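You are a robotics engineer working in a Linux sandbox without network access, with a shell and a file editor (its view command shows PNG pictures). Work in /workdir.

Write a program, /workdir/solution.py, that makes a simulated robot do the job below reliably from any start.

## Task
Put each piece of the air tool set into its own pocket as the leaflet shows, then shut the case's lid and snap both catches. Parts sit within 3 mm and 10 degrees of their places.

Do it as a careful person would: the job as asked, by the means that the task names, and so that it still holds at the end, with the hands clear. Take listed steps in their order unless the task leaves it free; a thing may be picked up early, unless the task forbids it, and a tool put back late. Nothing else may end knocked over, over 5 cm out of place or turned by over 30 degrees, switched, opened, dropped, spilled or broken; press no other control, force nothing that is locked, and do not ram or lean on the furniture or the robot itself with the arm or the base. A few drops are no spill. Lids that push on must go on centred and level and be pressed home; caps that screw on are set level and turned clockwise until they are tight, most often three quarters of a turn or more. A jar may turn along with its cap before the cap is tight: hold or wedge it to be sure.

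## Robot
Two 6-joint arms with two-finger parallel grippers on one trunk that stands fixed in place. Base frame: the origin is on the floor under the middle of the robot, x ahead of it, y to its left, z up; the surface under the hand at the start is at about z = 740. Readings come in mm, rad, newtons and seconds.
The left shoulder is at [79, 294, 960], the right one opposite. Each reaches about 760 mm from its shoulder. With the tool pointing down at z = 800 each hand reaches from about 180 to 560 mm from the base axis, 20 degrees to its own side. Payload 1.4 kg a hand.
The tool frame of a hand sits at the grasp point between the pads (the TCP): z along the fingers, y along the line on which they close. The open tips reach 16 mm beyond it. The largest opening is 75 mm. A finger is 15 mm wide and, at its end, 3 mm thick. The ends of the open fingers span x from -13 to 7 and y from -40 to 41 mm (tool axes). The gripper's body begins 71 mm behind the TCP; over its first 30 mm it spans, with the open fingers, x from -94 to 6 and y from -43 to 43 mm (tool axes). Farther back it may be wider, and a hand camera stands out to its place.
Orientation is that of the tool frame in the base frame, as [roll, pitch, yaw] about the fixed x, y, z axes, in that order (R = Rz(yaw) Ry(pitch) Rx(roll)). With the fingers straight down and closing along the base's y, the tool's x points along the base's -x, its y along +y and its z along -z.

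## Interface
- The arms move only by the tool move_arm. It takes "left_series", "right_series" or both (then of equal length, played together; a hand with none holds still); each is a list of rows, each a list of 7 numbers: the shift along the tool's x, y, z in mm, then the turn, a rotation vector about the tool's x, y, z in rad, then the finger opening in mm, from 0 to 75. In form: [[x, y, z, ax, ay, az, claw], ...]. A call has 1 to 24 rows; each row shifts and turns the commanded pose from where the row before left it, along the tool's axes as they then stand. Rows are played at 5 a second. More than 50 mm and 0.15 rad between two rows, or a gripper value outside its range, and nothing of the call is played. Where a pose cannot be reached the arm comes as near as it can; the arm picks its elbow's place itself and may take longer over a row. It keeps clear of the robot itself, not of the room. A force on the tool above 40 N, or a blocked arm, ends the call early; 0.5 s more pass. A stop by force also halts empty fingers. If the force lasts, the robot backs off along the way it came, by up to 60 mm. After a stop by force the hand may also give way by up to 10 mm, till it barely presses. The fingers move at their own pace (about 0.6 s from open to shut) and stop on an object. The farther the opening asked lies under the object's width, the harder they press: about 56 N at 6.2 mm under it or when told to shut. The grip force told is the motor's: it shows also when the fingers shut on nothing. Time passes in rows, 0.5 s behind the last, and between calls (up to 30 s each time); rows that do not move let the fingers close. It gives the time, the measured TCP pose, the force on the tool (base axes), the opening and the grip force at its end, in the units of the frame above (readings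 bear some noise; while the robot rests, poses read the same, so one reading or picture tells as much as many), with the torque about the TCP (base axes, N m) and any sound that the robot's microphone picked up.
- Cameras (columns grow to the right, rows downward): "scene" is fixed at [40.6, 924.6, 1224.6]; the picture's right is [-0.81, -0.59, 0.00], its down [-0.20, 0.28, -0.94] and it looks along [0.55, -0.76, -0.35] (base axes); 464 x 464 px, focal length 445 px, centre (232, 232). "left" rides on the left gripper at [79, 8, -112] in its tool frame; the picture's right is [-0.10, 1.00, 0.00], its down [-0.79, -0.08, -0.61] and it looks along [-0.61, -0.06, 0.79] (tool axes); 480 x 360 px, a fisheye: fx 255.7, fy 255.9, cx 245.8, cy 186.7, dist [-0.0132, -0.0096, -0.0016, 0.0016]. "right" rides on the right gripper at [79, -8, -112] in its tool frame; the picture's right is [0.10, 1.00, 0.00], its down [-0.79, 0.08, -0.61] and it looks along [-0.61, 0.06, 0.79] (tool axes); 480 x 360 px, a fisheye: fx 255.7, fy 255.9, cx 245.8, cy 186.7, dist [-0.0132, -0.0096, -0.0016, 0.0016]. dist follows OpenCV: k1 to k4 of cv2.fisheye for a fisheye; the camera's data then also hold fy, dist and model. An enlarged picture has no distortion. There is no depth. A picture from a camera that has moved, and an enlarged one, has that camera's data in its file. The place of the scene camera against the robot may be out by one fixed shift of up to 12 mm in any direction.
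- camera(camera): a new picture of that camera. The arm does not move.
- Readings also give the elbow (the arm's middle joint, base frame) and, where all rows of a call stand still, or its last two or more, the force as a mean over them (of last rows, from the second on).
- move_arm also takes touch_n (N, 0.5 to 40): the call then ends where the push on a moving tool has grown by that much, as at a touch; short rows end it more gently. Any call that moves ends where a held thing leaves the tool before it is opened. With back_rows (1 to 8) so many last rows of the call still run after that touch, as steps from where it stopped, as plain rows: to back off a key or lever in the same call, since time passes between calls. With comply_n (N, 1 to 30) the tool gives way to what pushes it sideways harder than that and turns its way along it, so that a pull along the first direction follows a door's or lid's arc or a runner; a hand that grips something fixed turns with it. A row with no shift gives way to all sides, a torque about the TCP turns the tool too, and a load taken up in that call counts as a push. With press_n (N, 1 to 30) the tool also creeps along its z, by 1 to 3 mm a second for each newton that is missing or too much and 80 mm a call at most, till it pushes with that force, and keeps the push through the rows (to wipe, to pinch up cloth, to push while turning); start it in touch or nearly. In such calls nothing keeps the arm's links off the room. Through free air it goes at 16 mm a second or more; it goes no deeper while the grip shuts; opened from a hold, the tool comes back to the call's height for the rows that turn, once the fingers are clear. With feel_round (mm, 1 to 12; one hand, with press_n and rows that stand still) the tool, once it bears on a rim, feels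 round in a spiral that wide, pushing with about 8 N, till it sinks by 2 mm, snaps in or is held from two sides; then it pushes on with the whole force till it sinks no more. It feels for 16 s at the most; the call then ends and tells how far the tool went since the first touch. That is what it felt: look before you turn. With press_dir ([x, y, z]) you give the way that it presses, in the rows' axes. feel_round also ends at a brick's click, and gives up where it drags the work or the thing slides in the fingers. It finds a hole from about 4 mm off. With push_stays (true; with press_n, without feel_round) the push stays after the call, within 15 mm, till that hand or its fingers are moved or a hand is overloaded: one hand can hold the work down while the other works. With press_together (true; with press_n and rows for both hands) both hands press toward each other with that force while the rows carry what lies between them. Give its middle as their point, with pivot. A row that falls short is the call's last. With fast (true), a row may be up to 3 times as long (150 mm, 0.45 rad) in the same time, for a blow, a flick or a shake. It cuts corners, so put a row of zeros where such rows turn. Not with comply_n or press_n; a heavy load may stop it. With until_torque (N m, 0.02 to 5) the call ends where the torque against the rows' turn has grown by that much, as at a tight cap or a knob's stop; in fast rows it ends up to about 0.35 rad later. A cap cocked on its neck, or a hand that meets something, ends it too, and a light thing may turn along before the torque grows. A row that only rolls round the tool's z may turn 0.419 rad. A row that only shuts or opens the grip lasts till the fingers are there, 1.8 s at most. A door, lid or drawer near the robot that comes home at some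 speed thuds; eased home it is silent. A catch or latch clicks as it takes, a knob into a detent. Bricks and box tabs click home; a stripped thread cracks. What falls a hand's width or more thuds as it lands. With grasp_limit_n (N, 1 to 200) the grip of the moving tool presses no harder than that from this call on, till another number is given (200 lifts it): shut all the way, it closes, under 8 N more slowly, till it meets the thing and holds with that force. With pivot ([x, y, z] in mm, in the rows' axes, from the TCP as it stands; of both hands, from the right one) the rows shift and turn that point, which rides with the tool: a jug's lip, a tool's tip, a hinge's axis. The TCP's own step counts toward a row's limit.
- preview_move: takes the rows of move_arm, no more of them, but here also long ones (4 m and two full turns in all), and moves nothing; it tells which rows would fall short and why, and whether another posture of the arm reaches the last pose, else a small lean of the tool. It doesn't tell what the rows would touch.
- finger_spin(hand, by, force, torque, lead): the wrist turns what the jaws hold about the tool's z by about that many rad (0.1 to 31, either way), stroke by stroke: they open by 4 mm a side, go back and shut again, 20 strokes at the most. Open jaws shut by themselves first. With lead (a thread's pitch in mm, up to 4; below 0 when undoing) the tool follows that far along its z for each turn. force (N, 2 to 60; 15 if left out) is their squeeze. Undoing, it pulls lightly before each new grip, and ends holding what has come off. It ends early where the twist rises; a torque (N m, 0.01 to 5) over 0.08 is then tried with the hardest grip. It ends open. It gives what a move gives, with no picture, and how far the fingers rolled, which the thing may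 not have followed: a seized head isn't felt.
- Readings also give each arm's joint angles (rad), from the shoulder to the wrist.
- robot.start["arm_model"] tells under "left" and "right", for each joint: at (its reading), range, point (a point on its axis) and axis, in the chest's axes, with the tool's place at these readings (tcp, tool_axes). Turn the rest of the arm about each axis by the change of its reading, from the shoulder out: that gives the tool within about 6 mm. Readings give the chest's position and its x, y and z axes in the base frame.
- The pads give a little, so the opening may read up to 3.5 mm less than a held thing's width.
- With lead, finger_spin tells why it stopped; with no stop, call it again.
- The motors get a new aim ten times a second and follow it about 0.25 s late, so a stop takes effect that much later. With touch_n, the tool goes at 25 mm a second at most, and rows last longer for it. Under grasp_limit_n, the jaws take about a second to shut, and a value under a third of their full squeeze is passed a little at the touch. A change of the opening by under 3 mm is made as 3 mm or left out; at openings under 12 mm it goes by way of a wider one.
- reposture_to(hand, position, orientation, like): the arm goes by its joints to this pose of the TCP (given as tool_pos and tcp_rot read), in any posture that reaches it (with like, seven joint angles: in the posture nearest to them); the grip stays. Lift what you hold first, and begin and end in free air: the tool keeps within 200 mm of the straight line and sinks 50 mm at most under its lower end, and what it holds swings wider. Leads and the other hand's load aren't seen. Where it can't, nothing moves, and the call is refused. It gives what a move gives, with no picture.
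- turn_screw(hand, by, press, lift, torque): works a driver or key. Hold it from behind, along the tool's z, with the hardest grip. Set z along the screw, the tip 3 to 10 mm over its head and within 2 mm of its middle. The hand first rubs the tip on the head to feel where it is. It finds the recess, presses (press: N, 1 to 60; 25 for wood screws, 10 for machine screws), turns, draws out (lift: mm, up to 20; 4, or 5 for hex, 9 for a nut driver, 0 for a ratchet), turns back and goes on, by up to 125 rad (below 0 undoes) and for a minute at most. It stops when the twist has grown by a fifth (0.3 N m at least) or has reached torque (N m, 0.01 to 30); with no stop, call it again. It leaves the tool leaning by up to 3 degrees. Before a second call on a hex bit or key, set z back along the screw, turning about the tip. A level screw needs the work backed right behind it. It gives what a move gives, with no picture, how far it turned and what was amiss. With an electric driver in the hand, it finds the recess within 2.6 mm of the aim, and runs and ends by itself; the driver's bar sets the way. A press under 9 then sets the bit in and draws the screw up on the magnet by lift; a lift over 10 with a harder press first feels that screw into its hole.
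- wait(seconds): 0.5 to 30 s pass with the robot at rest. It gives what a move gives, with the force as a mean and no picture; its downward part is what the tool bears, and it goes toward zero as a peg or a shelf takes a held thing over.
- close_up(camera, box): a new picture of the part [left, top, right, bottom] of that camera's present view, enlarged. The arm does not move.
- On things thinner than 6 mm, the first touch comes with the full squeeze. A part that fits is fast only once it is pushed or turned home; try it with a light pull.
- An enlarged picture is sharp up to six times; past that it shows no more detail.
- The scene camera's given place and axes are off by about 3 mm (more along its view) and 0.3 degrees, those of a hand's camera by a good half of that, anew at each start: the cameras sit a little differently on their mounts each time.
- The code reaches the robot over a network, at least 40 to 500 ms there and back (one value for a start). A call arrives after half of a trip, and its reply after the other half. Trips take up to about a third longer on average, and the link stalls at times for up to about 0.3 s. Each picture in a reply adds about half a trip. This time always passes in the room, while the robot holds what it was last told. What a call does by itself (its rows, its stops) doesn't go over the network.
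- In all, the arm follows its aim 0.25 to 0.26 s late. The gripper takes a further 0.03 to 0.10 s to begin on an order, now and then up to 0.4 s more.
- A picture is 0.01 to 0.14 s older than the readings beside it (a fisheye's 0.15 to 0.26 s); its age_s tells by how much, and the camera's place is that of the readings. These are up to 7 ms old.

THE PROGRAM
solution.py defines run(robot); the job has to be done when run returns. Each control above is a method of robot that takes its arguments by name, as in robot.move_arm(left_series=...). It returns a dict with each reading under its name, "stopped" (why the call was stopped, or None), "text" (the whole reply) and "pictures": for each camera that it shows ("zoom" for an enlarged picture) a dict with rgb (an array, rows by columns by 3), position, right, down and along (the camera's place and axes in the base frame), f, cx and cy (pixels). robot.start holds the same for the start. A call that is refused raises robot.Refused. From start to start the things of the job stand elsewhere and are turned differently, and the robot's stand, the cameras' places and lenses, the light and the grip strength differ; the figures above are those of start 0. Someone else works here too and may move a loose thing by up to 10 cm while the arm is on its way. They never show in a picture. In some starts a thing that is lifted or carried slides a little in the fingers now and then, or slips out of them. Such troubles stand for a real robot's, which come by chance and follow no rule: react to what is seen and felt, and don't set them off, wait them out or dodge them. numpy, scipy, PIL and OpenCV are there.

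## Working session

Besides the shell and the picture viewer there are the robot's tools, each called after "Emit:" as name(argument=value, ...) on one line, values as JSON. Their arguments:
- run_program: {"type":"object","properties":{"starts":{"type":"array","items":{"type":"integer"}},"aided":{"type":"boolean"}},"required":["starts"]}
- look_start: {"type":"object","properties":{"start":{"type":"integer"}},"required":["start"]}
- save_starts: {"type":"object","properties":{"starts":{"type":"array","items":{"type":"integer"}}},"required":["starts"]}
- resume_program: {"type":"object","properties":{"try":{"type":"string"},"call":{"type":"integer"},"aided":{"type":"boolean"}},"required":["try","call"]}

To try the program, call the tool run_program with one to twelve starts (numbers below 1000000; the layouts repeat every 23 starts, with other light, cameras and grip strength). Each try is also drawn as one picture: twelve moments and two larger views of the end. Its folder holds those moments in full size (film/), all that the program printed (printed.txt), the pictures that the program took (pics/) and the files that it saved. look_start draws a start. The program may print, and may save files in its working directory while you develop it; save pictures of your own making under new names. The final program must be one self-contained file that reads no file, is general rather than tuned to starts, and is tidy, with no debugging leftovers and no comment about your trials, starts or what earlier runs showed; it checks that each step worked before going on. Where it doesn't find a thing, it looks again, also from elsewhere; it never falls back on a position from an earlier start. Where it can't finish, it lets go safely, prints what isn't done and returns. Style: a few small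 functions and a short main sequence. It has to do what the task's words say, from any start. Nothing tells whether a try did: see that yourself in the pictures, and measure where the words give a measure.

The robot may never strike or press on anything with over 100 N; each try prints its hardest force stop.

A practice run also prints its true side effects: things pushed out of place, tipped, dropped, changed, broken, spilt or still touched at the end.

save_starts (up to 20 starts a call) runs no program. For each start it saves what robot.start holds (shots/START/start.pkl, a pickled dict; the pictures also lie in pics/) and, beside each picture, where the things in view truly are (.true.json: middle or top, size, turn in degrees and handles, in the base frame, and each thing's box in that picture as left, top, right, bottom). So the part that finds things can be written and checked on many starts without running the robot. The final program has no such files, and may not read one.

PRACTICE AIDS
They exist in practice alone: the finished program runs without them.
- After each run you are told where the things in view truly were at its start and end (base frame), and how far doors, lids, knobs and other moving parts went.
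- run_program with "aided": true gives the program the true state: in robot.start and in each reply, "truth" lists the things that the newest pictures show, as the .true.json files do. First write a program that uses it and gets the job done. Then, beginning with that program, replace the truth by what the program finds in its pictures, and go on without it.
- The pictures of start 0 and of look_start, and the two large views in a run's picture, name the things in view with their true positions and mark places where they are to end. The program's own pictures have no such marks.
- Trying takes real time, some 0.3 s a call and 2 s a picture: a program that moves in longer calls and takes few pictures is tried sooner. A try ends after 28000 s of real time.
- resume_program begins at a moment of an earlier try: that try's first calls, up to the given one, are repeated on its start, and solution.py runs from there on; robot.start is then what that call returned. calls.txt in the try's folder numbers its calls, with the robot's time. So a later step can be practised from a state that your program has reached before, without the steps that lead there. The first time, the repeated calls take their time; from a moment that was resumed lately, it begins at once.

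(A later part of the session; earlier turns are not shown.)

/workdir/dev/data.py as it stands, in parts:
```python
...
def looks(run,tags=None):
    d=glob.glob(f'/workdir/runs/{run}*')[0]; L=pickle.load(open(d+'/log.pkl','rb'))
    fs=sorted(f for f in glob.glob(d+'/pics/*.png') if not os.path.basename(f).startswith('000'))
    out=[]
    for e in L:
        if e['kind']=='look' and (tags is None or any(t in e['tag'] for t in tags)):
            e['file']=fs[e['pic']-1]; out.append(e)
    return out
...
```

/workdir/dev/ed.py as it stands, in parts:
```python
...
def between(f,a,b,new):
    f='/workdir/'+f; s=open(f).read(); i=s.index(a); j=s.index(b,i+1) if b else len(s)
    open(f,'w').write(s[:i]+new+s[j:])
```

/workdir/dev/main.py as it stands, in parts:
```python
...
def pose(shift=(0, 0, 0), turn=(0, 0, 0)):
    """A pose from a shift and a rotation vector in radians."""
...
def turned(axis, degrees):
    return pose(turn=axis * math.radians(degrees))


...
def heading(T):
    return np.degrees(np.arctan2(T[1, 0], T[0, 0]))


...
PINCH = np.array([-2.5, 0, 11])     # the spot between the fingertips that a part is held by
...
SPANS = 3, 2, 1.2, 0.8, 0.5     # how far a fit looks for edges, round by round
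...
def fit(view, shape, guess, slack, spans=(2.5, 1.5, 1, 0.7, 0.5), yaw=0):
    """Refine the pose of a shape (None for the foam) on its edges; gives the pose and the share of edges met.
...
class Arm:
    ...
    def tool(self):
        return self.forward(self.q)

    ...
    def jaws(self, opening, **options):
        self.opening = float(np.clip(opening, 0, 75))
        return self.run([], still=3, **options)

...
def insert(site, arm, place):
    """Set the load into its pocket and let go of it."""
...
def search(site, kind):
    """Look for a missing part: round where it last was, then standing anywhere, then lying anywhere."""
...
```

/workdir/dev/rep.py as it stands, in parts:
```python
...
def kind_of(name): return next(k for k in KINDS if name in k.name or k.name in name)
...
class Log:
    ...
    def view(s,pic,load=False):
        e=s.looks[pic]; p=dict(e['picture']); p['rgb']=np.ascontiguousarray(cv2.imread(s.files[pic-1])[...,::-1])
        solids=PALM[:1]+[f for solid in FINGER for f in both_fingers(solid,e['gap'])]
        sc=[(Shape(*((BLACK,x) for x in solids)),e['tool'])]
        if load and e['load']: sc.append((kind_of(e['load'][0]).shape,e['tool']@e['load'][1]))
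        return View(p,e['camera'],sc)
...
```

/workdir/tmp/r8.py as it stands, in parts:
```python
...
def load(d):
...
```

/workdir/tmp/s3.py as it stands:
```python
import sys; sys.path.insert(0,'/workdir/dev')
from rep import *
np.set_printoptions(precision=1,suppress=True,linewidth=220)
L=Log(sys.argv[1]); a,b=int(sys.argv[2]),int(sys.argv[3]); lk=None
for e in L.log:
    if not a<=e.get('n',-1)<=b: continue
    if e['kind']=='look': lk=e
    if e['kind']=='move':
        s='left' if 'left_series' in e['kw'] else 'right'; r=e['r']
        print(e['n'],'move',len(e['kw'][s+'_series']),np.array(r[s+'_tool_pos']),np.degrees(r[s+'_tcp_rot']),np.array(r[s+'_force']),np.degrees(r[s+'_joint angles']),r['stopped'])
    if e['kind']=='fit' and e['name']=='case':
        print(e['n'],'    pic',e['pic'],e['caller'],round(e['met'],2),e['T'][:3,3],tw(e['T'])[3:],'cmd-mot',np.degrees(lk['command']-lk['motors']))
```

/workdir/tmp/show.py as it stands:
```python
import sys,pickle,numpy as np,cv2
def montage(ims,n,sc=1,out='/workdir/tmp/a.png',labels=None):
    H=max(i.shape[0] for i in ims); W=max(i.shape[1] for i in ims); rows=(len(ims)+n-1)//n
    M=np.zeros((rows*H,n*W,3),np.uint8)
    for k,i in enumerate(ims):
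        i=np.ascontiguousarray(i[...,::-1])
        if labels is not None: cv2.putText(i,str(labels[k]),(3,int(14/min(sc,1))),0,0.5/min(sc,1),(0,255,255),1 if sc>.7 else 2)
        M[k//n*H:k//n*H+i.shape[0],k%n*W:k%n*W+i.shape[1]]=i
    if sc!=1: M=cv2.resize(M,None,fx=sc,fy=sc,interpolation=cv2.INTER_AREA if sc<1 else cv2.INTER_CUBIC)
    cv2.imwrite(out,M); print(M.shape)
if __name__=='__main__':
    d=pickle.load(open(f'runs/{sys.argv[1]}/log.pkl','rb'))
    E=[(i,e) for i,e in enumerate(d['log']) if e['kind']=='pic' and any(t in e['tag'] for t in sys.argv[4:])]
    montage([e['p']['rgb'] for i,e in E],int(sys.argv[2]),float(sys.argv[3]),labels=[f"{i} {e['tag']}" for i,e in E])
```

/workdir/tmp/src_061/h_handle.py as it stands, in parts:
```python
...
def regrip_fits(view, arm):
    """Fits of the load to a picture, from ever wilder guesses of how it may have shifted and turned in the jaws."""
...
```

```bash
cd /workdir && export OMP_NUM_THREADS=1 OPENBLAS_NUM_THREADS=1 && cat > tmp/u4.py <<'E'
import sys; sys.path.insert(0,'/workdir/dev')
from rep import *
ims=[]
for r,ps in (('063_start106',(152,153,154,155)),('063_start108',(51,52,58,59))):
    L=Log(r)
    for i in ps: ims.append(cv2.resize(L.view(i).picture['rgb'],(340,340)))
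montage(ims,4)
E
./py tmp/u4.py; cat dev/rep.py; ./py tmp/s3.py 063_start108 100 110 | cut -c1-200
```

```text
(680, 1360, 3)
"""replay helpers: L=Log('018'); v=L.view(pic)"""
import sys,glob,pickle,os; sys.path[:0]=['/workdir/dev','/workdir/tmp']
from main import *; import main
from show import montage
np.set_printoptions(precision=1,suppress=True,linewidth=200)
def kind_of(name): return next(k for k in KINDS if name in k.name or k.name in name)
def tw(T): t=twist(T); return np.r_[t[:3],np.degrees(t[3:])]
class Log:
    def __init__(s,run):
        s.dir=sorted(glob.glob(f'/workdir/runs/{run}*'),key=len)[0]; s.log=pickle.load(open(s.dir+'/log.pkl','rb'))
        s.files=sorted((f for f in glob.glob(s.dir+'/pics/*.png') if not os.path.basename(f).startswith('000')),key=lambda f:int(os.path.basename(f).split('_')[0]))
        n=int(open(s.dir+'/notes.txt').read().split()[-1]); s.files=s.files[len(s.files)-n:]
        s.looks={e['pic']:e for e in s.log if e['kind']=='look'}
    def view(s,pic,load=False):
        e=s.looks[pic]; p=dict(e['picture']); p['rgb']=np.ascontiguousarray(cv2.imread(s.files[pic-1])[...,::-1])
        solids=PALM[:1]+[f for solid in FINGER for f in both_fingers(solid,e['gap'])]
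        sc=[(Shape(*((BLACK,x) for x in solids)),e['tool'])]
        if load and e['load']: sc.append((kind_of(e['load'][0]).shape,e['tool']@e['load'][1]))
        return View(p,e['camera'],sc)
    def fits(s,pic): return [e for e in s.log if e['kind']=='fit' and e['pic']==pic]
def draw(v,items,scale=2):
    im=cv2.resize(v.picture['rgb'],None,fx=scale,fy=scale,interpolation=cv2.INTER_CUBIC)
    for shape,T,*c in items:
        pts=FOAM_EDGES[0] if shape is None else shape if isinstance(shape,np.ndarray) else shape.edges(apply(inv(T),v.eye))[0]
        for u in (v.project(apply(T,pts))+.5)*scale: 
            if abs(u).max()<5000: cv2.circle(im,tuple(int(x) for x in u),1,c[0] if c else (0,255,0),-1)
    return im
100 move 24 [ 552.6 -108.8  801.8] [-179.4   29.9  -99.8] [-10.   -1.9   0.3] [ 17.   57.2   0.   61.1  46.6  63.8 -59.6] None
101 move 1 [ 552.5 -108.3  802.1] [-179.4   29.9  -99.7] [-6.1 -0.7 -0.5] [ 17.   57.2   0.   61.1  46.6  63.8 -59.6] None
103 move 5 [ 554.1 -119.9  792.3] [ 179.8   29.7 -101.2] [-0.2  0.4  0.6] [ 15.7  58.1   0.   61.7  45.9  63.7 -59.8] None
105 move 16 [ 554.4 -118.   766.7] [-179.8   29.8 -100.5] [-0.6  0.1  1.7] [ 15.9  60.3   0.   63.4  41.8  63.7 -60.1] None
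106 move 3 [ 553.7 -118.   763. ] [-179.8   29.8 -100.1] [0.1 0.1 1.1] [ 15.9  60.7   0.   63.6  41.5  63.5 -60.6] None
107 move 3 [ 553.7 -118.1  762.9] [-179.8   29.8 -100.1] [-1.1 -0.3  2.1] [ 15.9  60.7   0.   63.6  41.5  63.5 -60.6] None
108 move 5 [ 552.7 -116.6  793.9] [ 179.6   29.6 -100.4] [ 0.1 -1.3 -2.2] [ 16.1  58.4   0.   60.6  47.3  63.5 -60.5] None
109 move 9 [ 551.5 -116.9  839.2] [ 178.9   29.3 -100.6] [-6.1 -2.6 -2.3] [ 16.1  56.1   0.   54.4  56.4  63.5 -60.5] None
110 move 24 [ 192.6 -505.3 1000.8] [178.8  12.3 130.1] [ 1.9 -1.9  1.6] [-57.7  -7.4   0.  105.9  69.5  87.1  -7.6] None
```

View /workdir/tmp/a.png

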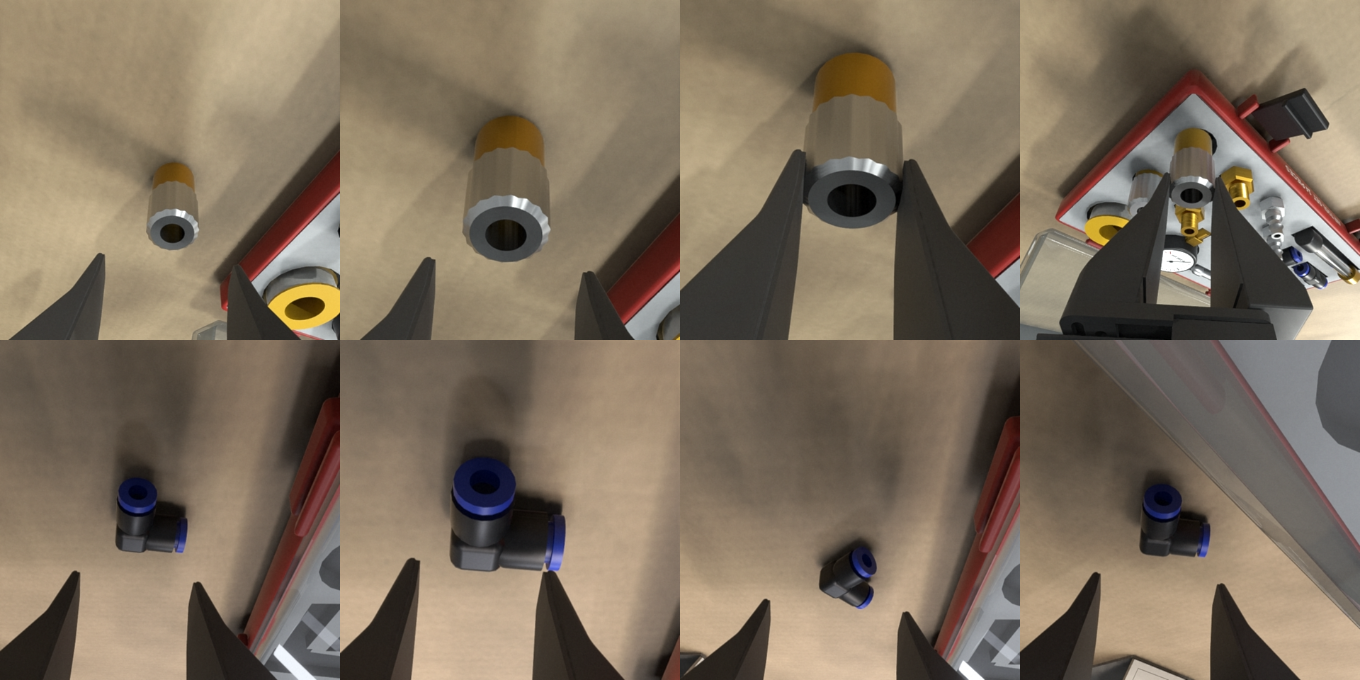

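```bash
cd /workdir && export OMP_NUM_THREADS=1 OPENBLAS_NUM_THREADS=1 && cat src/c_vision.py
```

```text
# ---------------------------------------------------------------- pictures

SPANS = 3, 2, 1.2, 0.8, 0.5     # how far a fit looks for edges, round by round


class View:
    """A picture, the true pose of its camera and the things known to stand in the way, as (shape, pose)."""

    def __init__(self, picture, camera, screens=()):
        self.picture, self.screens = picture, list(screens)
        self.camera, self.eye = camera, camera[:3, 3]
        self.rgb = cv2.GaussianBlur(picture['rgb'].astype(np.float32), (0, 0), 0.7)
        self.size, self.wood = np.array(self.rgb.shape[1::-1]), table_colour(self.rgb)

    def project(self, points):
        """Pixel indices of points; those behind the camera fall far outside."""
        lens = self.picture
        local = apply(inv(self.camera), points)
        flat = local[..., :2] / np.maximum(local[..., 2:], 1e-3)
        if 'dist' in lens:
            angle = np.arctan2(norm(local[..., :2], axis=-1), local[..., 2])[..., None]
            flat = unit(local[..., :2]) * angle * np.polyval([*lens['dist'][::-1], 1], angle ** 2)
        return flat * (lens['f'], lens.get('fy', lens['f'])) + (lens['cx'] - 0.5, lens['cy'] - 0.5)

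    def shows(self, points, margin=0):
        """Which of the points lie in the picture with nothing known before them."""
        pixels, rays = self.project(points), unit(points - self.eye)
        shown = ((pixels > margin) & (pixels < self.size - 1 - margin)).all(-1)
        for shape, T in self.screens:
            offset = apply(T, shape.middle) - self.eye
            near = shown & ((rays @ offset) ** 2 > offset @ offset - shape.radius ** 2)
            if near.any():
                shown[near] = shape.cast(apply(inv(T), self.eye), apply(inv(T), points[near]))[1] > 0.99
        return shown

    def flatten(self, frame, reach, scale):
        """The picture laid on a frame's xy plane, rows along x, and where it is valid."""
        xs, ys = (np.arange(-int(r * scale), int(r * scale) + 1) / scale for r in reach)
        points = apply(frame, np.stack(np.broadcast_arrays(xs[:, None], ys, 0), -1))
        pixels = np.clip(self.project(points), -9, 9999).astype(np.float32)
        spacing = norm(np.diff(pixels[len(xs) // 2, len(ys) // 2:][:2], axis=0))
        smooth = cv2.GaussianBlur(self.rgb, (0, 0), spacing * 0.35) if spacing > 1.8 else self.rgb
        image = cv2.remap(smooth, pixels, None, cv2.INTER_LINEAR, borderMode=cv2.BORDER_REPLICATE)
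        seen = self.shows(points[::3, ::3].reshape(-1, 3)).reshape(points[::3, ::3].shape[:2])
        seen = seen.repeat(3, 0).repeat(3, 1)[:len(xs), :len(ys)].astype(np.uint8)
        return image, cv2.erode(seen, np.ones((5, 5))) > 0

    def unveiled(self):
        """The view with haze evened out, so that parts show through the lid."""
        view = View(self.picture, self.camera, self.screens)
        small = cv2.resize(self.picture['rgb'], None, fx=0.25, fy=0.25, interpolation=cv2.INTER_AREA)
        ground = cv2.resize(cv2.medianBlur(small, 21), self.size.tolist()).astype(np.float32) + 1
        view.rgb = np.clip(self.wood * (1 + 1.8 * (self.rgb / ground - 1)), 0, 255).astype(np.float32)
        return view

    def bare(self, case):
        """The view with the foam and its pockets tinted like the table, so that what lies on them stands out."""
        view, labels = View(self.picture, self.camera, self.screens), np.zeros(self.rgb.shape[:2], np.uint8)
        for index, outline in enumerate(FOAM_OUTLINES):
            corners = np.clip(self.project(apply(case, prism(outline, 0, 0))), -4000, 4000)
            cv2.fillPoly(labels, [np.round(corners * 8).astype(np.int32)], 2 if index else 1, shift=3)
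        colours = [np.median(self.rgb[labels == i], 0) if i and i in labels else self.wood for i in range(3)]
        view.rgb = (self.wood + 8) * (self.rgb + 8) / (cv2.GaussianBlur(np.float32(colours)[labels], (0, 0), 1.2) + 8)
        view.rgb = np.float32(np.maximum(view.rgb - 8, 0))
        return view

    def edge_offsets(self, pixels, normals, span, white):
        """How far along each normal the best edge lies, in pixels, and how distinct it is.

        With white, only a rise to the foam's brightness counts as an edge.
        """
        steps = np.arange(-int(2 * span) - 4, int(2 * span) + 5) / 2
        spots = (pixels[:, None] + steps[:, None] * normals[:, None]).transpose(2, 0, 1)[::-1]
        line = np.stack([map_coordinates(self.rgb[..., c], spots, order=1, mode='nearest') for c in range(3)], -1)
        change, steps = line[:, 4:] - line[:, :-4], steps[2:-2]
        if white:
            level = np.percentile(line.min(2), 90)
            strength = change[..., 1] / (0.2 * level) * ramp(line[:, 4:].min(2) / level, 0.4, 0.6)
        else:
            strength = norm(change, axis=2) / (0.12 * norm(line[:, 2:-2], axis=2) + 6)
        peaks = (strength[:, 1:-1] >= strength[:, 2:]) & (strength[:, 1:-1] >= strength[:, :-2])
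        merit = peaks * np.tanh(strength[:, 1:-1] / 2) * np.exp(-0.7 * (steps[1:-1] / span) ** 2)
        rows, best = np.arange(len(pixels)), merit.argmax(1) + 1
        before, peak, after = (strength[rows, best + i] for i in (-1, 0, 1))
        offsets = steps[best] + np.clip(0.25 * (before - after) / np.minimum(before - 2 * peak + after, -1e-6), -1, 1)
        return offsets, ramp(peak, 0.3, 1) * (merit.max(1) > 0)


def fit(view, shape, guess, slack, spans=(2.5, 1.5, 1, 0.7, 0.5), yaw=0):
    """Refine the pose of a shape (None for the foam) on its edges; gives the pose and the share of edges met.

    slack is how far the guess may be off, in mm and degrees: along and about its own axes, turned by yaw.
    """
    centre = pose(shape.middle if shape else (0, 0, 0)) @ turned(Z, yaw)
    slack = np.r_[slack[:3], np.radians(slack[3:])]
    moved = lambda x: guess @ centre @ pose(x[:3] * slack[:3], x[3:] * slack[3:]) @ inv(centre)
    x, met = np.zeros(6), 0.0
    for span in spans:
        T = moved(x)
        points, tangents, normals = shape.edges(apply(inv(T), view.eye)) if shape else FOAM_EDGES
        shown = view.shows(apply(T, points + normals), 4) & view.shows(apply(T, points - normals), 4)
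        if shown.sum() < 25:
            return T, 0.0
        points, tangents, normals = points[shown], tangents[shown], normals[shown]
        pixels, ahead, beside = (view.project(apply(T, points + way * 0.1)) for way in (0, tangents, normals))
        across = unit(ahead - pixels)[:, ::-1] * (1, -1)
        across *= np.sign(np.sum(across * (beside - pixels), 1))[:, None]
        scale = np.median(norm(beside - pixels, axis=1)) * 10
        offsets, weights = view.edge_offsets(pixels, across, max(span * scale, 1.5), white=not shape)
        miss = lambda x: (np.sum((view.project(apply(moved(x), points)) - pixels) * across, 1) - offsets) / scale
        slopes = np.array([(miss(x + 0.01 * axis) - miss(x)) / 0.01 for axis in np.eye(6)]).T
        for _ in range(4):
            errors = miss(x)
            trust = slopes.T * weights / (1 + (3 * errors / span) ** 2) * 1500 / len(points)
            x = x - np.linalg.solve(trust @ slopes + np.eye(6), trust @ errors + x)
        met = np.mean(weights * (abs(miss(x)) < 0.3 + 0.6 / scale))
    return moved(x), met


def spot_case(view, guess, reach, yaws, sizes):
    """Rough pose of the case, from the best match of the foam's pattern round the guess."""
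    scale = 0.4
    image, seen = view.flatten(guess, np.add(reach, (150, 200)), scale)
    light = image.min(2)
    level = 0.8 * np.percentile(light[seen], 100 - 2.2e5 / light.size)
    white = np.where(light > level, 1, -1).astype(np.float32) * seen
    matches = []
    for yaw, size in itertools.product(yaws, sizes):
        stamp = np.zeros((121, 161), np.float32)
        layers = [(FOAM_OUTLINES[0] * 1.15, -1), (FOAM_OUTLINES[0], 1)] + [(o, -1) for o in FOAM_OUTLINES[1:]]
        for outline, value in layers:
            corners = (outline @ turned(Z, yaw)[:2, :2].T * size * scale)[:, ::-1] + (80, 60)
            cv2.fillPoly(stamp, [np.round(corners * 8).astype(np.int32)], value, shift=3)
        _, score, _, (col, row) = cv2.minMaxLoc(cv2.matchTemplate(white, stamp / size, cv2.TM_CCORR))
        matches.append((score, yaw, size, *(np.array([row + 60.5, col + 80.5]) - np.array(white.shape) / 2) / scale))
    _, yaw, size, x, y = max(matches)
    T = guess @ pose((x, y, 0)) @ turned(Z, yaw)
    T[:3, 3] = view.eye + (T[:3, 3] - view.eye) / size
    return T


def fit_case(view, guess, spans):
    return fit(view, None, guess, (20, 20, 20, 6, 6, 6), spans)


def foam_brightness(view, case):
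    """How bright the foam shows against the table; a shut lid dims it."""
    points = apply(case, FOAM_EDGES[0] + 2 * FOAM_EDGES[2])
    cols, rows = view.project(points[view.shows(points)]).astype(int).T
    return np.percentile(view.rgb[rows, cols, 1], 65) / view.wood[1]


# ---------------------------------------------------------------- telling the parts from the table

STAMP = 105     # side of a template, in pixels


def table_colour(rgb):
    pixels = rgb[::4, ::4].reshape(-1, 3) + 1
    warm, red = np.log(pixels[:, 0] / pixels[:, 2]), np.log(pixels[:, 0] / pixels[:, 1])
    wooden = (warm > 0.15) & (warm < 0.8) & (red < 0.35) & (pixels[:, 0] > 70)
    return np.median(pixels[wooden] if wooden.sum() > 200 else pixels, 0)


def colour_maps(image, wood):
    """How black, blue, brassy and grey each pixel is, against the table's colour."""
    level = np.log((image + 8) / (wood + 8))
    warm = level[..., 0] - level[..., 2]
    blue, brass = ramp(-warm, 0.7, 1.1), ramp(warm, 0.2, 0.5)
    black = ramp(-level.mean(2), 0.65, 1) * (1 - blue) * (1 - brass)
    return np.dstack([black, blue, brass, ramp(-warm, 0.12, 0.28) * (1 - blue) * (1 - black)]).astype(np.float32)


def edge_map(image, full):
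    """Edges as vectors at twice their angle, of length 1 from the contrast full on."""
    gx, gy = (cv2.Sobel(image, cv2.CV_32F, *order) / 8 for order in ((1, 0), (0, 1)))
    cosine, sine = (np.einsum('ijk->ij', product) for product in (gx * gx - gy * gy, 2 * gx * gy))
    size = np.hypot(cosine, sine) + 1e-9
    return np.dstack([cosine, sine]) * (ramp(np.sqrt(size), full / 4, full) / size)[..., None]


def picture_maps(view, frame, reach, scale):
    """The four colour maps and the two edge maps of a square on a frame's plane."""
    image, seen = view.flatten(frame, (reach, reach), scale)
    return np.dstack([colour_maps(image, view.wood), edge_map(np.log(image + 15), 0.1)]) * seen[..., None]


def stamp(shape, T, eye, scale):
    """Weights that score picture_maps for a posed shape; T and the eye are in the maps' frame."""
    solids = [apply(T, solid) for solid in shape.solids]
    labels = np.full((STAMP, STAMP), 9, np.uint8)
    for i in np.argsort([-norm(solid.mean(0) - eye) for solid in solids]):
        flat = (eye + (solids[i] - eye) * eye[2] / (eye[2] - solids[i][:, 2:]))[:, 1::-1] * scale + STAMP // 2
        label = GREY if shape.colours[i] in (CHROME, FACET) else int(shape.colours[i])
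        cv2.fillConvexPoly(labels, cv2.convexHull(np.round(flat * 8).astype(np.int32)), label, shift=3)
    layers = (labels[..., None] == np.arange(5)).astype(np.float32)
    edges = edge_map(cv2.GaussianBlur(layers, (0, 0), 0.7), 0.3)
    inner, outer = (cv2.dilate(np.float32(labels < 9), np.ones((size, size))) for size in (5, 13))
    rim = (outer - inner)[..., None] / np.sum(outer - inner)
    areas = np.sqrt(np.bincount(labels.ravel())[:4], dtype=np.float32)
    return np.dstack([layers[..., :4] / (areas * areas.sum() + 1) - rim, edges / np.sum(edges ** 2)]) / 2


def matches(view, shape, poses, play):
    """(score, pose) for each of the poses, which share their middle and may shift across the line of sight by play."""
    middle = apply(poses[0], shape.middle)
    frame = pose(middle)
    frame[:3, :3] = np.linalg.svd((middle - view.eye)[None])[2][::-1].T
    reach = shape.radius + 0.6 * play + 8
    scale = (STAMP // 2 + 0.01) / reach
    spectrum = fft.rfft2(picture_maps(view, frame, reach, scale), axes=(0, 1))
    shifts = fft.fftfreq(STAMP) * STAMP / scale
    allowed = np.hypot(shifts[:, None], shifts) <= play
    for T in poses:
        weights = fft.rfft2(stamp(shape, inv(frame) @ T, apply(inv(frame), view.eye), scale), axes=(0, 1))
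        scores = fft.irfft2(np.einsum('ijk,ijk->ij', spectrum, weights.conj()), (STAMP, STAMP))
        row, col = np.unravel_index(np.where(allowed, scores, -1).argmax(), scores.shape)
        yield scores[row, col], pose(frame[:3, :2] @ shifts[[row, col]]) @ T


def match(view, shape, poses, play):
    return max(matches(view, shape, poses, play), key=merit_of)


def swivelled(shape, T, axis, degrees):
    """A pose turned round the shape's middle, about an axis of the base frame."""
    middle = apply(T, shape.middle)
    return pose(middle) @ turned(axis, degrees) @ pose(-middle) @ T


def grounded(shape, T, eye, floor):
    """A pose slid along the line of sight until the shape rests at a height."""
    ray = apply(T, shape.middle) - eye
    return pose(ray * (floor - apply(T, shape.points)[:, 2].min()) / ray[2]) @ T


def track(view, part):
    """The pose of a part that is thought to lie within some mm of where it did, and the share of its edges met."""
    shape, lean = part.kind.shape, 0.3 if part.stands else 4
    slack = (5, 5, 4, lean, lean, 6 if part.kind.period else 0.1)
    guesses = part.pose, match(view, shape, [part.pose], 14)[1]
    return max((fit(view, shape, guess, slack, SPANS) for guess in guesses), key=lambda entry: entry[1])


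def best_heading(view, kind, stance, spot, floor):
    """The best (score, pose) of a kind that rests in a stance on a floor and shows near a spot."""
    T = grounded(kind.shape, pose(spot - apply(stance, kind.shape.middle)) @ stance, view.eye, floor)
    yaws = np.arange(0, 360 if 1 < tilt(stance) < 179 else kind.period or 1, kind.yaw_step)
    score, T = match(view, kind.shape, [swivelled(kind.shape, T, Z, yaw) for yaw in yaws], 0.5 * kind.radius + 6)
    return score, grounded(kind.shape, T, view.eye, floor)


def likely_spots(view, centre, reach, kinds):
    """The (kind, spot) in a level square where black, blue, brass and edges lie together in enough amounts."""
    maps = picture_maps(view, pose(centre), reach, 1)
    amounts = cv2.blur(np.dstack([maps[..., :3], norm(maps[..., 4:], axis=2)]), (3, 3))[::3, ::3]
    for kind in kinds:
        sigma, needs = 0.65 * kind.radius, np.r_[kind.areas, 30 * kind.radius]
        near = (cv2.GaussianBlur(amounts, (0, 0), sigma / 3) * 2 * np.pi * sigma ** 2 / (needs + 1))[..., needs > 60]
        merit = np.prod(near / (near + 0.6), 2)
        peaks = merit == cv2.dilate(merit, np.ones((int(sigma / 3) * 2 + 1,) * 2))
        for row, col in np.argwhere(peaks & (near.min(2) > 0.07)):
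            yield kind, centre + (3 * row - reach, 3 * col - reach, 0)


def candidates(view, centre, reach, kinds):
    """Where in a square of the table the kinds may lie the right way up, as (score, kind, pose, view)."""
    for kind, spot in likely_spots(view, np.array([*centre[:2], TABLE]), reach, kinds):
        score, T = best_heading(view, kind, pose(), spot, TABLE)
        if score > 0.25:
            yaws = np.linspace(-0.5, 0.5, 5) * kind.yaw_step if kind.period else [0]
            score, T = match(view, kind.shape, [swivelled(kind.shape, T, Z, yaw) for yaw in yaws], 8)
            yield score, kind, grounded(kind.shape, T, view.eye, TABLE), view


def overlap(a, b):
    """Whether two parts seem to lie in the same place."""
    return (a.kind.shape.apart(apply(inv(a.pose), [b.middle])) < 10
            or b.kind.shape.apart(apply(inv(b.pose), [a.middle])) < 10 or norm(a.middle - b.middle) < 25)


def identify(found, parts, counts):
    """The further parts that best explain the candidates, with no more of a kind in all than counts allows."""
    ranked, known = [], list(parts)
    for score, kind, T, view in found:
        if score > 0.3:
            seen, met = fit(view, kind.shape, T, (5, 5, 2, 0.3, 0.3, 10 if kind.period else 0.3))
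            if met > 0.45 and score + met > 1.05:
                rank = (score + met) * (kind.areas.sum() + 100) ** 0.12
                ranked.append((rank, Part(kind, raised(seen, T[2, 3] - seen[2, 3]))))
    for _, part in sorted(ranked, key=merit_of, reverse=True):
        if sum(p.kind is part.kind for p in known) < counts[part.kind] and not any(overlap(part, p) for p in known):
            known.append(part)
    return known[len(parts):]


def recognise(looks, counts, known=()):
    """The known parts and the others in looks, each a (view, centre, reach). A find is blanked out to show more."""
    parts = list(known)
    while looks:
        kinds = [kind for kind in KINDS if sum(part.kind is kind for part in parts) < counts[kind]]
        new = identify([found for look in looks for found in candidates(*look, kinds)], parts, counts)
        looks = [look for look in looks if kinds and any(norm(part.middle - look[1]) < 1.4 * look[2] for part in new)]
        for view, _, _ in looks:
            view.screens += [(part.kind.shape, part.pose) for part in new]
        parts += new
    return parts


def agreed(views, shape, poses, play):
    """The best (score, pose) in all views together, moved to where their lines of sight to it meet."""
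    found = max(zip(*(matches(view, shape, poses, play) for view in views)), key=lambda row: sum(map(merit_of, row)))
    middles = [apply(T, shape.middle) for _, T in found]
    rays = [unit(middle - view.eye) for view, middle in zip(views, middles)]
    trusts = [1.001 * np.eye(3) - np.outer(ray, ray) for ray in rays]
    meeting = np.linalg.solve(sum(trusts), sum(trust @ middle for trust, middle in zip(trusts, middles)))
    return np.mean([score for score, _ in found]), pose(meeting - middles[0]) @ found[0][1]


def settle(views, kind, T):
    """Turn and shift a pose any way until it suits the views best. Gives (merit, pose)."""
    shape, mets = kind.shape, []
    score, T = agreed(views, shape, [T], 22)
    for step in (20, 20, 10, 10):
        turns = [swivelled(shape, T, axis, angle) for axis in (X, Y, Z) for angle in (-step, step)]
        score, T = agreed(views, shape, [T] + turns, 8)
    for view in views:
        seen, met = fit(view, shape, T, (3, 3, 3, 5, 5, 5), SPANS)
        T, mets = pose(apply(T, shape.middle) - apply(seen, shape.middle)) @ seen, mets + [met]
    roll = np.degrees(np.arctan2(T[2, 0], T[2, 2])) if kind.rolls else 0
    return score + np.mean(mets), swivelled(shape, T, T[:3, 1], roll)


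def shows_through(view, case, shape, T):
    """The share of the foam's edges that show although a shape at that pose would hide them."""
    sides = np.array([apply(case, FOAM_EDGES[0] + way * FOAM_EDGES[2]) for way in (1.5, -1.5)])
    hidden = shape.cast(apply(inv(T), view.eye), apply(inv(T), sides.reshape(-1, 3)))[1] < 1
    sides = sides[:, hidden.reshape(2, -1).all(0)]
    cols, rows = view.project(sides[:, view.shows(sides[0], 9)]).round().astype(int).transpose(2, 0, 1)
    foam, pocket = view.rgb[..., 1].take(rows * view.size[0] + cols, mode='clip')
    return np.sum((foam > 0.8 * view.wood[1]) & (pocket < 0.7 * foam)) / (len(foam) + 5)


def fallen_poses(views, case, kind, spots, tries):
    """How a part may lie in any posture near the spots, each a (point, floor), as (merit, pose), the best first.

    Of the rough matches, no more than tries in one place are followed up.
    """
    bare, found, chosen = [view.bare(case) for view in views], [], []
    doubt = lambda T: np.mean([shows_through(view, case, kind.shape, T) for view in views])
    for view, (spot, floor) in itertools.product(bare, spots):
        leanings = [turned(X, angle) for angle in (30, 60, 120) if floor > TABLE and kind.period <= 60]
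        found += [best_heading(view, kind, stance, spot, floor) for stance in kind.stances + leanings]
    found = [(score - 0.4 * doubt(T), Part(kind, T)) for score, T in found if score > 0.15]
    for _, part in sorted(found, key=merit_of, reverse=True):
        if sum(norm(part.middle - other.middle) < 25 for other in chosen) < tries:
            chosen.append(part)
    settled = [settle(bare, kind, part.pose) for part in chosen[:16]]
    return sorted(((merit - 0.7 * doubt(T), T) for merit, T in settled), key=merit_of, reverse=True)


def shows_seated(view, part, case):
    """The share of a packed part's edges that show where they belong."""
    view = View(view.picture, view.camera, view.screens + [(TRAY, case)])
    slack = (1, 1, 0.005, 0.01, 0.01, 1 if part.kind.period else 0.01)
    seen, met = fit(view, part.kind.shape, part.pose, slack, (2, 1.2, 0.8, 0.5))
    return met if distance(seen, part.pose) < 3 else 0.0
```

```bash
cd /workdir && grep -H "load pic" runs/05[0-9]*/notes.txt runs/06*/notes.txt | awk '{for(i=1;i<=NF;i++) if($i=="n" && $(i+1)>2) print}' | sed 's/runs.//; s/.notes.txt//' | cut -c1-140 | head -70
```

```text
051_start47:[167]   load pic 73 met 0.86 n 4 gap 22.40 grip [  1.4   0.5   5.5   0.  -11.3  -0.6]
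051_start50:[264]   load pic 111 met 0.76 n 3 gap 9.50 grip [ 0.1  0.1  0.1  0.5  7.2 -0. ]
051_start50:[267]   load pic 112 met 0.53 n 38 gap 9.50 grip [ 0.1  0.1  0.1  0.5  7.2 -0. ]
051_start50:[286]   load pic 119 met 0.34 n 36 gap 9.50 grip [ 0.   0.  -0.4  0.   0.   0. ]
051_start52:[244]   load pic 107 met 0.72 n 38 gap 22.30 grip [ 2.6  0.7 -4.4  0.1  3.3  0.4]
051_start52:[264]   load pic 117 met 0.71 n 38 gap 22.30 grip [ 0.1 -0.4  0.1  0.2  2.7 -0. ]
051_start53:[203]   load pic 87 met 0.73 n 36 gap 15.50 grip [-0.6  0.4 -0.3  0.  -0.2  0.7]
051_start54:[376]   load pic 151 met 0.52 n 36 gap 23.80 grip [ 13.7  -1.1  -2.6  -0.1 -21.9  -0. ]
051_start54:[378]   load pic 152 met 0.90 n 5 gap 23.80 grip [ 1.2 -0.3 11.1  0.  -1.  -0. ]
051_start64:[171]   load pic 74 met 0.75 n 36 gap 7.00 grip [ 0.1 -0.3  3.1 -0.4 -0.2 -0.2]
051_start64:[378]   load pic 149 met 0.78 n 19 gap 19.70 grip [-1.  -0.3  2.1 -0.1  1.2 -0.1]
051_start67:[262]   load pic 105 met 0.67 n 38 gap 22.40 grip [-0.1 -0.8 -1.3 -0.3  0.4 -0.5]
053_start70:[740]   load pic 163 met 0.66 n 36 gap 47.90 grip [ 1.8 -0.6 -3.1 -1.9  0.6 -2.4]
053_start72:[202]   load pic 96 met 0.75 n 21 gap 15.50 grip [-1.2 -0.   1.1 -0.   0.9 -0. ]
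053_start74:[162]   load pic 72 met 0.74 n 36 gap 23.00 grip [-1.4  0.4  0.7  0.   0.4 -0.9]
053_start76:[172]   load pic 77 met 0.72 n 38 gap 22.20 grip [-1.9 -0.4  2.5  0.3 -1.  -0.3]
053_start84:[210]   load pic 92 met 0.80 n 22 gap 15.60 grip [ 10.2   0.5   1.5  -0.  -20.7  -1.8]
053_start84:[309]   load pic 130 met 0.76 n 19 gap 47.50 grip [ 5.5  0.3  2.5  0.2  5.3 -0.1]
053_start84:[359]   load pic 147 met 0.92 n 20 gap 11.80 grip [ 0.8 -0.  -1.  -0.2 -0.6  0.7]
053_start86:[162]   load pic 72 met 0.66 n 36 gap 22.10 grip [-2.8  0.3  1.7  0.3  1.6  1.4]
053_start86:[412]   load pic 163 met 0.86 n 20 gap 23.70 grip [-0.8 -0.1 15.   0.4 -1.   0. ]
053_start87:[231]   load pic 100 met 0.75 n 36 gap 6.70 grip [ 0.2  0.1  3.7 -0.4 -0.7 -1. ]
053_start87:[427]   load pic 177 met 0.90 n 5 gap 19.70 grip [-7.3 -0.   2.  -0.8 30.6 -0.6]
053_start88:[438]   load pic 163 met 0.40 n 36 gap 23.50 grip [-0.7 -0.  -0.8  0.   0.   0. ]
053_start88:[440]   load pic 164 met 0.57 n 38 gap 23.50 grip [-0.8 -0.1 -2.3  0.1 -1.1 -0. ]
053_start88:[444]   load pic 166 met 0.58 n 38 gap 23.50 grip [ -0.7  -0.4 -12.4   0.2   8.4  -0.1]
053_start88:[449]   load pic 168 met 0.66 n 38 gap 23.50 grip [ -3.2  -0.4 -11.2   0.3  15.   -0.1]
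053_start88:[459]   load pic 172 met 0.63 n 38 gap 23.50 grip [-8.4 -0.2 -7.6  0.4 30.8 -0.1]
053_start88:[464]   load pic 174 met 0.69 n 38 gap 23.50 grip [ -7.6  -0.4 -15.    0.3  41.2  -0.1]
053_start88:[469]   load pic 176 met 0.75 n 32 gap 23.50 grip [-10.1  -0.3 -15.9   0.1  39.6   0. ]
053_start88:[482]   load pic 182 met 0.71 n 38 gap 23.80 grip [-12.8   0.  -11.7  -0.4  49.9   0.4]
053_start90:[142]   load pic 62 met 0.98 n 19 gap 31.00 grip [ 0.2 -0.   2.1 -0.4  3.  -0.4]
053_start90:[313]   load pic 136 met 0.71 n 36 gap 15.20 grip [-0.8 -4.3  3.3 -8.5 -1.2  2.5]
055_start27:[421]   load pic 167 met 0.86 n 11 gap 24.10 grip [-0.4 -0.2 -2.1 -0.1 -1.9  0.2]
055_start29:[240]   load pic 105 met 0.75 n 10 gap 15.60 grip [ 0.5 -0.1 -5.7  0.4 -3.2 -2.7]
055_start31:[159]   load pic 72 met 0.84 n 12 gap 22.10 grip [ 3.4  1.3 -3.  -1.1  1.9 -2. ]
055_start36:[333]   load pic 140 met 0.61 n 36 gap 22.10 grip [ -2.   -0.    1.4  -0.7   0.8 -12. ]
055_start36:[335]   load pic 141 met 0.52 n 38 gap 22.10 grip [ -2.   -0.    1.4  -0.7   0.8 -12. ]
055_start36:[352]   load pic 146 met 0.70 n 36 gap 15.40 grip [ 6.7 -0.4  2.8 -0.9  0.6 -1.1]
055_start44:[461]   load pic 174 met 0.84 n 3 gap 19.70 grip [-3.1 -0.3  0.7 -1.   3.5 -1. ]
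055_start63:[151]   load pic 70 met 0.69 n 36 gap 7.10 grip [-2.7  0.4  1.1  0.  -0.8 -0.7]
055_start63:[153]   load pic 71 met 0.65 n 38 gap 7.10 grip [-2.7  0.4  1.1  0.  -0.8 -0.7]
055_start70:[162]   load pic 71 met 0.59 n 36 gap 22.10 grip [ 6.  -0.5  0.9  0.4 -9.5  1.1]
055_start87:[164]   load pic 76 met 0.72 n 36 gap 6.90 grip [-4.   0.2  2.1 -0.3  0.5 -0.9]
055_start87:[178]   load pic 80 met 0.62 n 36 gap 22.10 grip [-0.9  0.6  1.3  0.1  2.2  1.4]
055_start87:[188]   load pic 85 met 0.73 n 38 gap 22.10 grip [ 0.5  0.8 -0.4  0.7 -0.   0. ]
060_start29:[280]   load pic 12 met 0.76 n 6 gap 9.80 grip [-0.3 -0.2  0.7  0.3 -0.4 -1.6]
060_start29:[307]   load pic 18 met 0.76 n 3 gap 9.80 grip [ -4.9   1.4   2.1   8.1   8.5 -11. ]
060_start29:[342]   load pic 29 met 0.67 n 36 gap 15.60 grip [-1.1  0.1  2.5  0.1 -0.3  0.1]
061_start69:[191]   load pic 81 met 0.75 n 36 gap 15.50 grip [-1.7 -0.  -0.6 -0.  -0.3  0.4]
061_start69:[212]   load pic 88 met 0.73 n 36 gap 15.50 grip [-0.   0.1  1.   0.1 -0.2  3. ]
061_start72:[157]   load pic 74 met 0.73 n 36 gap 22.30 grip [-1.2  0.7  0.8 -0.2  0.2  0.2]
061_start72:[213]   load pic 102 met 0.61 n 36 gap 15.50 grip [-2.4  0.2  1.8  0.   0.1  5.6]
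061_start74:[235]   load pic 97 met 0.68 n 36 gap 15.60 grip [-0.6  0.2  2.8  0.2  0.9  0.5]
061_start76:[149]   load pic 68 met 0.73 n 36 gap 22.30 grip [ 1.4 -0.5  1.7  0.   0.3 -0. ]
061_start76:[185]   load pic 81 met 0.75 n 3 gap 15.60 grip [ 0.1 -0.3 -0.4 -0.3 -0.4 -0.2]
061_start78:[156]   load pic 73 met 0.60 n 36 gap 7.00 grip [-3.4  0.9  2.2 -0.1 -0.4 -0.9]
061_start81:[100]   load pic 48 met 0.96 n 7 gap 15.90 grip [-5.  -0.3  2.8  4.2  2.3 15. ]
061_start87:[166]   load pic 74 met 0.70 n 36 gap 6.90 grip [-2.9  1.   1.9  0.1  0.2 -0.1]
061_start87:[181]   load pic 78 met 0.72 n 36 gap 21.80 grip [-0.8  0.2  4.2  0.7  0.6  0.6]
061_start91:[199]   load pic 87 met 0.79 n 19 gap 6.80 grip [ 1.1  0.3  2.4 -0.3 -0.2 -0.2]
062_start83:[241]   load pic 4 met 0.67 n 36 gap 9.60 grip [ 2.3 -0.7 -0.3 -1.6  7.7 -0.8]
063_start106:[153]   load pic 68 met 0.75 n 36 gap 22.30 grip [ 0.1  0.4 -0.2  0.   0.7  0.4]
063_start106:[403]   load pic 154 met 0.36 n 36 gap 23.60 grip [-1.5  0.  -1.2  0.   0.   0. ]
063_start106:[405]   load pic 155 met 0.68 n 38 gap 23.60 grip [-8.2 -0.1 -1.8  0.1 10.7 -0.1]
063_start106:[420]   load pic 161 met 0.67 n 38 gap 23.60 grip [-14.4   0.1   2.8   0.4  30.2  -0.1]
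063_start106:[425]   load pic 163 met 0.67 n 38 gap 23.60 grip [-10.5  -0.7  -6.7   0.7  31.6  -0.2]
063_start106:[429]   load pic 165 met 0.67 n 38 gap 23.60 grip [-15.3  -0.4  -3.3   0.7  61.   -0.3]
063_start107:[208]   load pic 91 met 0.73 n 36 gap 15.60 grip [-0.5  0.1  0.1  0.1  0.3 -0.1]
063_start108:[311]   load pic 115 met 0.72 n 36 gap 15.60 grip [-1.1  0.1  0.9  0.   0.   0.8]
```

```bash
cd /workdir && export OMP_NUM_THREADS=1 OPENBLAS_NUM_THREADS=1 && cat > tmp/u5.py <<'E'
import sys; sys.path.insert(0,'/workdir/dev')
from rep import *
import re
cases=[]
for f in sorted(glob.glob('/workdir/runs/05[1-9]*/notes.txt')+glob.glob('/workdir/runs/06*/notes.txt')):
    for l in open(f):
        m=re.search(r'load pic (\d+) met ([\d.]+) n (\d+)',l)
        if m and int(m[3])>=19 and float(m[2])<0.72: cases.append((f.split('/')[-2],int(m[1]),float(m[2])))
L=None
for run,pic,met in cases:
    if L is None or not L.dir.endswith(run): L=Log(run)
    e=L.looks[pic]; v=L.view(pic); kind=kind_of(e['load'][0]); grip=e['load'][1]; tool=e['tool']
    across=heading(inv(grip)@turned(Z,90)); down=-tool[2,:3]
    out=[]
    for d in (0,5,10,15,20):
        guess=tool@pose(d*down)@grip
        T,m=fit(v,kind.shape,guess,(0.7,3,3,2,0.3,4 if kind.period else 0.1) if 0 else (0.7,3,3,2,0.3,4 if kind.period else 0.1),SPANS,across)
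        out.append(f'{m:.2f}@{(tool@grip)[2,3]-T[2,3]:5.1f}')
    print(run,pic,kind.name[:14].ljust(14),met,' '.join(out))
E
./py tmp/u5.py
```

```text
051_start50 112 steel nipple   0.53 0.48@  0.8 0.50@  1.2 0.53@  2.4 0.47@  1.7 0.42@ 12.5
051_start50 119 steel nipple   0.34 0.33@  2.2 0.36@  2.0 0.33@  2.9 0.38@  2.8 0.29@  4.3
051_start52 117 blow gun       0.71 0.76@  0.5 0.55@  4.0 0.42@  9.0 0.30@ 14.8 0.48@ 12.2
051_start54 151 quick coupler  0.52 0.25@ -1.2 0.23@  7.3 0.44@  8.6 0.80@ 14.7 0.80@ 14.8
051_start67 105 blow gun       0.67 0.74@  2.3 0.73@  2.3 0.48@ 12.3 0.39@ 16.2 0.39@ 20.6
053_start70 163 dial gauge     0.66 0.66@ -2.4 0.20@  4.5 0.24@ 10.1 0.26@ 14.4 0.16@ 17.9
053_start86 72 blow gun       0.66 0.70@  3.5 0.72@  3.7 0.39@  3.3 0.24@ 15.8 0.21@ 20.6
053_start88 163 quick coupler  0.4 0.21@ -1.4 0.17@  3.1 0.46@ 12.0 0.97@ 16.5 0.47@ 19.8
053_start88 164 quick coupler  0.57 0.41@ -3.1 0.36@  3.8 0.59@ 11.6 0.93@ 16.9 0.55@ 22.1
053_start88 166 quick coupler  0.58 0.36@ -1.4 0.34@  1.0 0.36@  8.7 0.96@ 17.1 0.96@ 17.2
053_start88 168 quick coupler  0.66 0.56@ -0.8 0.46@  9.6 0.49@  6.7 0.53@ 17.0 0.78@ 25.1
053_start88 172 quick coupler  0.63 0.63@ -5.2 0.40@  7.5 0.43@  9.9 0.64@ 16.5 0.79@ 22.0
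053_start88 174 quick coupler  0.69 0.68@ -4.5 0.17@  5.8 0.44@ 11.8 0.56@ 13.5 0.87@ 19.6
053_start88 182 quick coupler  0.71 0.70@ -2.9 0.70@ -2.6 0.70@ -1.9 0.33@  0.7 0.33@  4.2
053_start90 136 steel nipple   0.71 0.71@  1.7 0.29@  6.5 0.16@ 10.6 0.12@ 15.6 0.08@ 18.8
055_start36 140 blow gun       0.61 0.29@ -0.5 0.19@  3.5 0.16@  9.8 0.14@ 12.5 0.15@ 20.3
055_start36 141 blow gun       0.52 0.58@  2.6 0.57@  5.3 0.36@ 13.1 0.49@ 14.6 0.49@ 14.6
055_start36 146 steel nipple   0.7 0.76@  2.7 0.76@  2.8 0.23@  9.3 0.17@ 15.1 0.15@ 15.1
055_start63 70 blow gun       0.69 0.67@  5.5 0.69@  2.4 0.37@ 12.3 0.31@ 16.8 0.37@ 23.5
055_start63 71 blow gun       0.65 0.66@  2.9 0.55@  8.8 0.38@  8.5 0.17@ 23.3 0.29@ 18.5
055_start70 71 blow gun       0.59 0.17@  1.4 0.36@  5.6 0.46@ 11.0 0.89@ 12.7 0.58@ 15.3
055_start87 80 blow gun       0.62 0.64@  2.4 0.66@  4.2 0.37@  3.6 0.19@ 11.2 0.19@ 17.7
060_start29 29 steel nipple   0.67 0.66@  3.5 0.66@  3.9 0.26@ 11.9 0.21@ 10.6 0.28@ 23.7
061_start72 102 steel nipple   0.61 0.60@  2.4 0.60@  2.7 0.21@  9.7 0.21@ 16.7 0.25@ 21.6
061_start74 97 steel nipple   0.68 0.67@  1.9 0.67@  2.1 0.29@ 10.2 0.22@ 15.0 0.27@ 22.5
061_start78 73 blow gun       0.6 0.57@  4.8 0.58@  5.3 0.22@  8.9 0.25@ 14.5 0.25@ 19.5
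061_start87 74 blow gun       0.7 0.70@  2.2 0.35@  4.2 0.32@ 10.4 0.28@ 14.1 0.31@ 18.4
062_start83 4 steel nipple   0.67 0.67@  0.7 0.23@  7.7 0.16@  9.9 0.22@ 14.4 0.27@ 20.9
063_start106 154 quick coupler  0.36 0.18@  0.7 0.21@  4.6 0.96@ 14.3 0.98@ 14.5 0.43@ 20.4
063_start106 155 quick coupler  0.68 0.48@ -2.3 0.37@  3.7 0.56@ 10.5 0.93@ 14.8 0.55@ 24.6
063_start106 161 quick coupler  0.67 0.49@  0.3 0.32@  4.3 0.36@  9.5 0.60@ 13.4 0.69@ 16.5
063_start106 163 quick coupler  0.67 0.64@ -3.6 0.35@  3.4 0.43@ 11.8 0.69@ 14.4 0.51@ 20.1
063_start106 165 quick coupler  0.67 0.59@ -3.4 0.34@  4.2 0.40@  9.8 0.72@ 18.1 0.73@ 19.6
063_start109 71 blow gun       0.59 0.54@  1.8 0.30@  4.8 0.20@ 10.6 0.20@ 16.1 0.21@ 19.7
063_start98 97 steel nipple   0.69 0.69@  1.2 0.47@  8.8 0.40@ 10.6 0.21@ 12.3 0.22@ 25.3
```

```bash
cd /workdir && export OMP_NUM_THREADS=1 OPENBLAS_NUM_THREADS=1 && python3 - <<'E'
import sys; sys.path.insert(0,'dev')
from ed import *
between('src/h_handle.py','def regrip_fits','def see_load','''def regrip_fits(view, arm):
    """Fits of the load to a picture, from ever wilder guesses of how it may have slid and turned in the jaws."""
    kind, across = arm.load.kind, heading(inv(arm.grip) @ turned(Z, 90))
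    slack = (0.7, 3, 3, 2, 0.3, 4 if kind.period else 0.1)
    shifts = [-5 * X, 5 * X] + [-arm.tool[2, :3] * down for down in (0, 5, 10, 15)]
    for turn in [(0, 0, 0)] + [axis * angle for axis in (Y, Z) for angle in (-0.2, 0.2, -0.4, 0.4)]:
        guesses = (arm.tool @ pose(PINCH + shift, turn) @ pose(-PINCH) @ arm.grip for shift in shifts)
        yield max((fit(view, kind.shape, guess, slack, SPANS, across) for guess in guesses), key=lambda entry: entry[1])


''')
E
sed -n 1,35p src/h_handle.py; awk 'length>120' src/*.py; cat build.py
```

```text
# ---------------------------------------------------------------- picking up and putting down

def regrip_fits(view, arm):
    """Fits of the load to a picture, from ever wilder guesses of how it may have slid and turned in the jaws."""
    kind, across = arm.load.kind, heading(inv(arm.grip) @ turned(Z, 90))
    slack = (0.7, 3, 3, 2, 0.3, 4 if kind.period else 0.1)
    shifts = [-5 * X, 5 * X] + [-arm.tool[2, :3] * down for down in (0, 5, 10, 15)]
    for turn in [(0, 0, 0)] + [axis * angle for axis in (Y, Z) for angle in (-0.2, 0.2, -0.4, 0.4)]:
        guesses = (arm.tool @ pose(PINCH + shift, turn) @ pose(-PINCH) @ arm.grip for shift in shifts)
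        yield max((fit(view, kind.shape, guess, slack, SPANS, across) for guess in guesses), key=lambda entry: entry[1])


def see_load(arm, border=12, fresh=False):
    """Measure how the part lies in the jaws. Gives the view. A grip that is not fresh is kept unless it shows wrong."""
    part, shape = arm.load, arm.load.kind.shape
    view = arm.look(apply(arm.tool @ arm.grip, shape.middle), part.kind.radius + border)
    bare, held, met = View(view.picture, view.camera, view.screens[:1]), arm.tool @ arm.grip, 0
    if not fresh:
        met = fit(bare, shape, held, [0.12] * 6, (1, 0.5))[1]
        slid = fit(bare, shape, held, (0.12, 0.12, 3, 2, 0.3, 0.3), SPANS, heading(inv(arm.grip) @ turned(Z, 90)))
        held, met = slid if slid[1] > met + 0.12 else (held, met)
    if met < 0.6:
        met = max(met + 0.2, 0.5)
        for found in regrip_fits(bare, arm):
            held, met = max((held, met), found, key=lambda entry: entry[1])
            if found[1] > 0.75:
                break
    part.pose, arm.grip = held, inv(arm.tool) @ held
    view.screens[1] = (shape, held)
    return view


def sight_part(site, arm, part):
    """Where an arm has to aim at a loose part. On the case, the foam's pattern is a surer guide than the part."""
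"""build.py final | build.py dev NAME (runs dev/NAME.py:run with logging)"""
import sys,glob
src=''.join(open(f).read() for f in sorted(glob.glob('/workdir/src/*.py'))).rstrip()+'\n'
open('/workdir/dev/main.py','w').write(src)
if len(sys.argv)>1 and sys.argv[1]=='final': open('/workdir/solution.py','w').write(src)
elif len(sys.argv)>2:
    open('/workdir/solution.py','w').write(f"import sys\nsys.path.insert(0,'/workdir/dev')\nfrom {sys.argv[2]} import run\n")
print(src.count('\n'),'lines')
```

```bash
cd /workdir && export OMP_NUM_THREADS=1 OPENBLAS_NUM_THREADS=1 && python3 - <<'E'
import sys; sys.path.insert(0,'dev')
from ed import *
between('src/h_handle.py','def regrip_fits','def see_load','''def regrip_fits(view, arm):
    """Fits of the load to a picture, from ever wilder guesses of how it may have slid and turned in the jaws."""
    kind, across = arm.load.kind, heading(inv(arm.grip) @ turned(Z, 90))
    turns = [(0, 0, 0)] + [axis * angle for axis in (Y, Z) for angle in (-0.2, 0.2, -0.4, 0.4)]
    shifts = [-arm.tool[2, :3] * down for down in (0, 5, 10, 15)] + [-5 * X, 5 * X]
    for turn, shift in itertools.product(turns, shifts):
        guess = arm.tool @ pose(PINCH + shift, turn) @ pose(-PINCH) @ arm.grip
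        yield fit(view, kind.shape, guess, (0.7, 3, 3, 2, 0.3, 4 if kind.period else 0.1), SPANS, across)


''')
E
awk 'length>120' src/*.py; python3 build.py final; python3 -m pyflakes solution.py 2>&1 | head; grep -n -i -E "open\(|print\(|truth|pickle|debug|TODO|start [0-9]|run [0-9]" solution.py
```

```text
2141 lines
python3.13: No module named pyflakes
2112:            print(f'Setback: {trouble}.')
2141:    print('Not done: ' + ', '.join(step[0] for step in steps) if steps else 'The case is packed, shut and snapped.')
```

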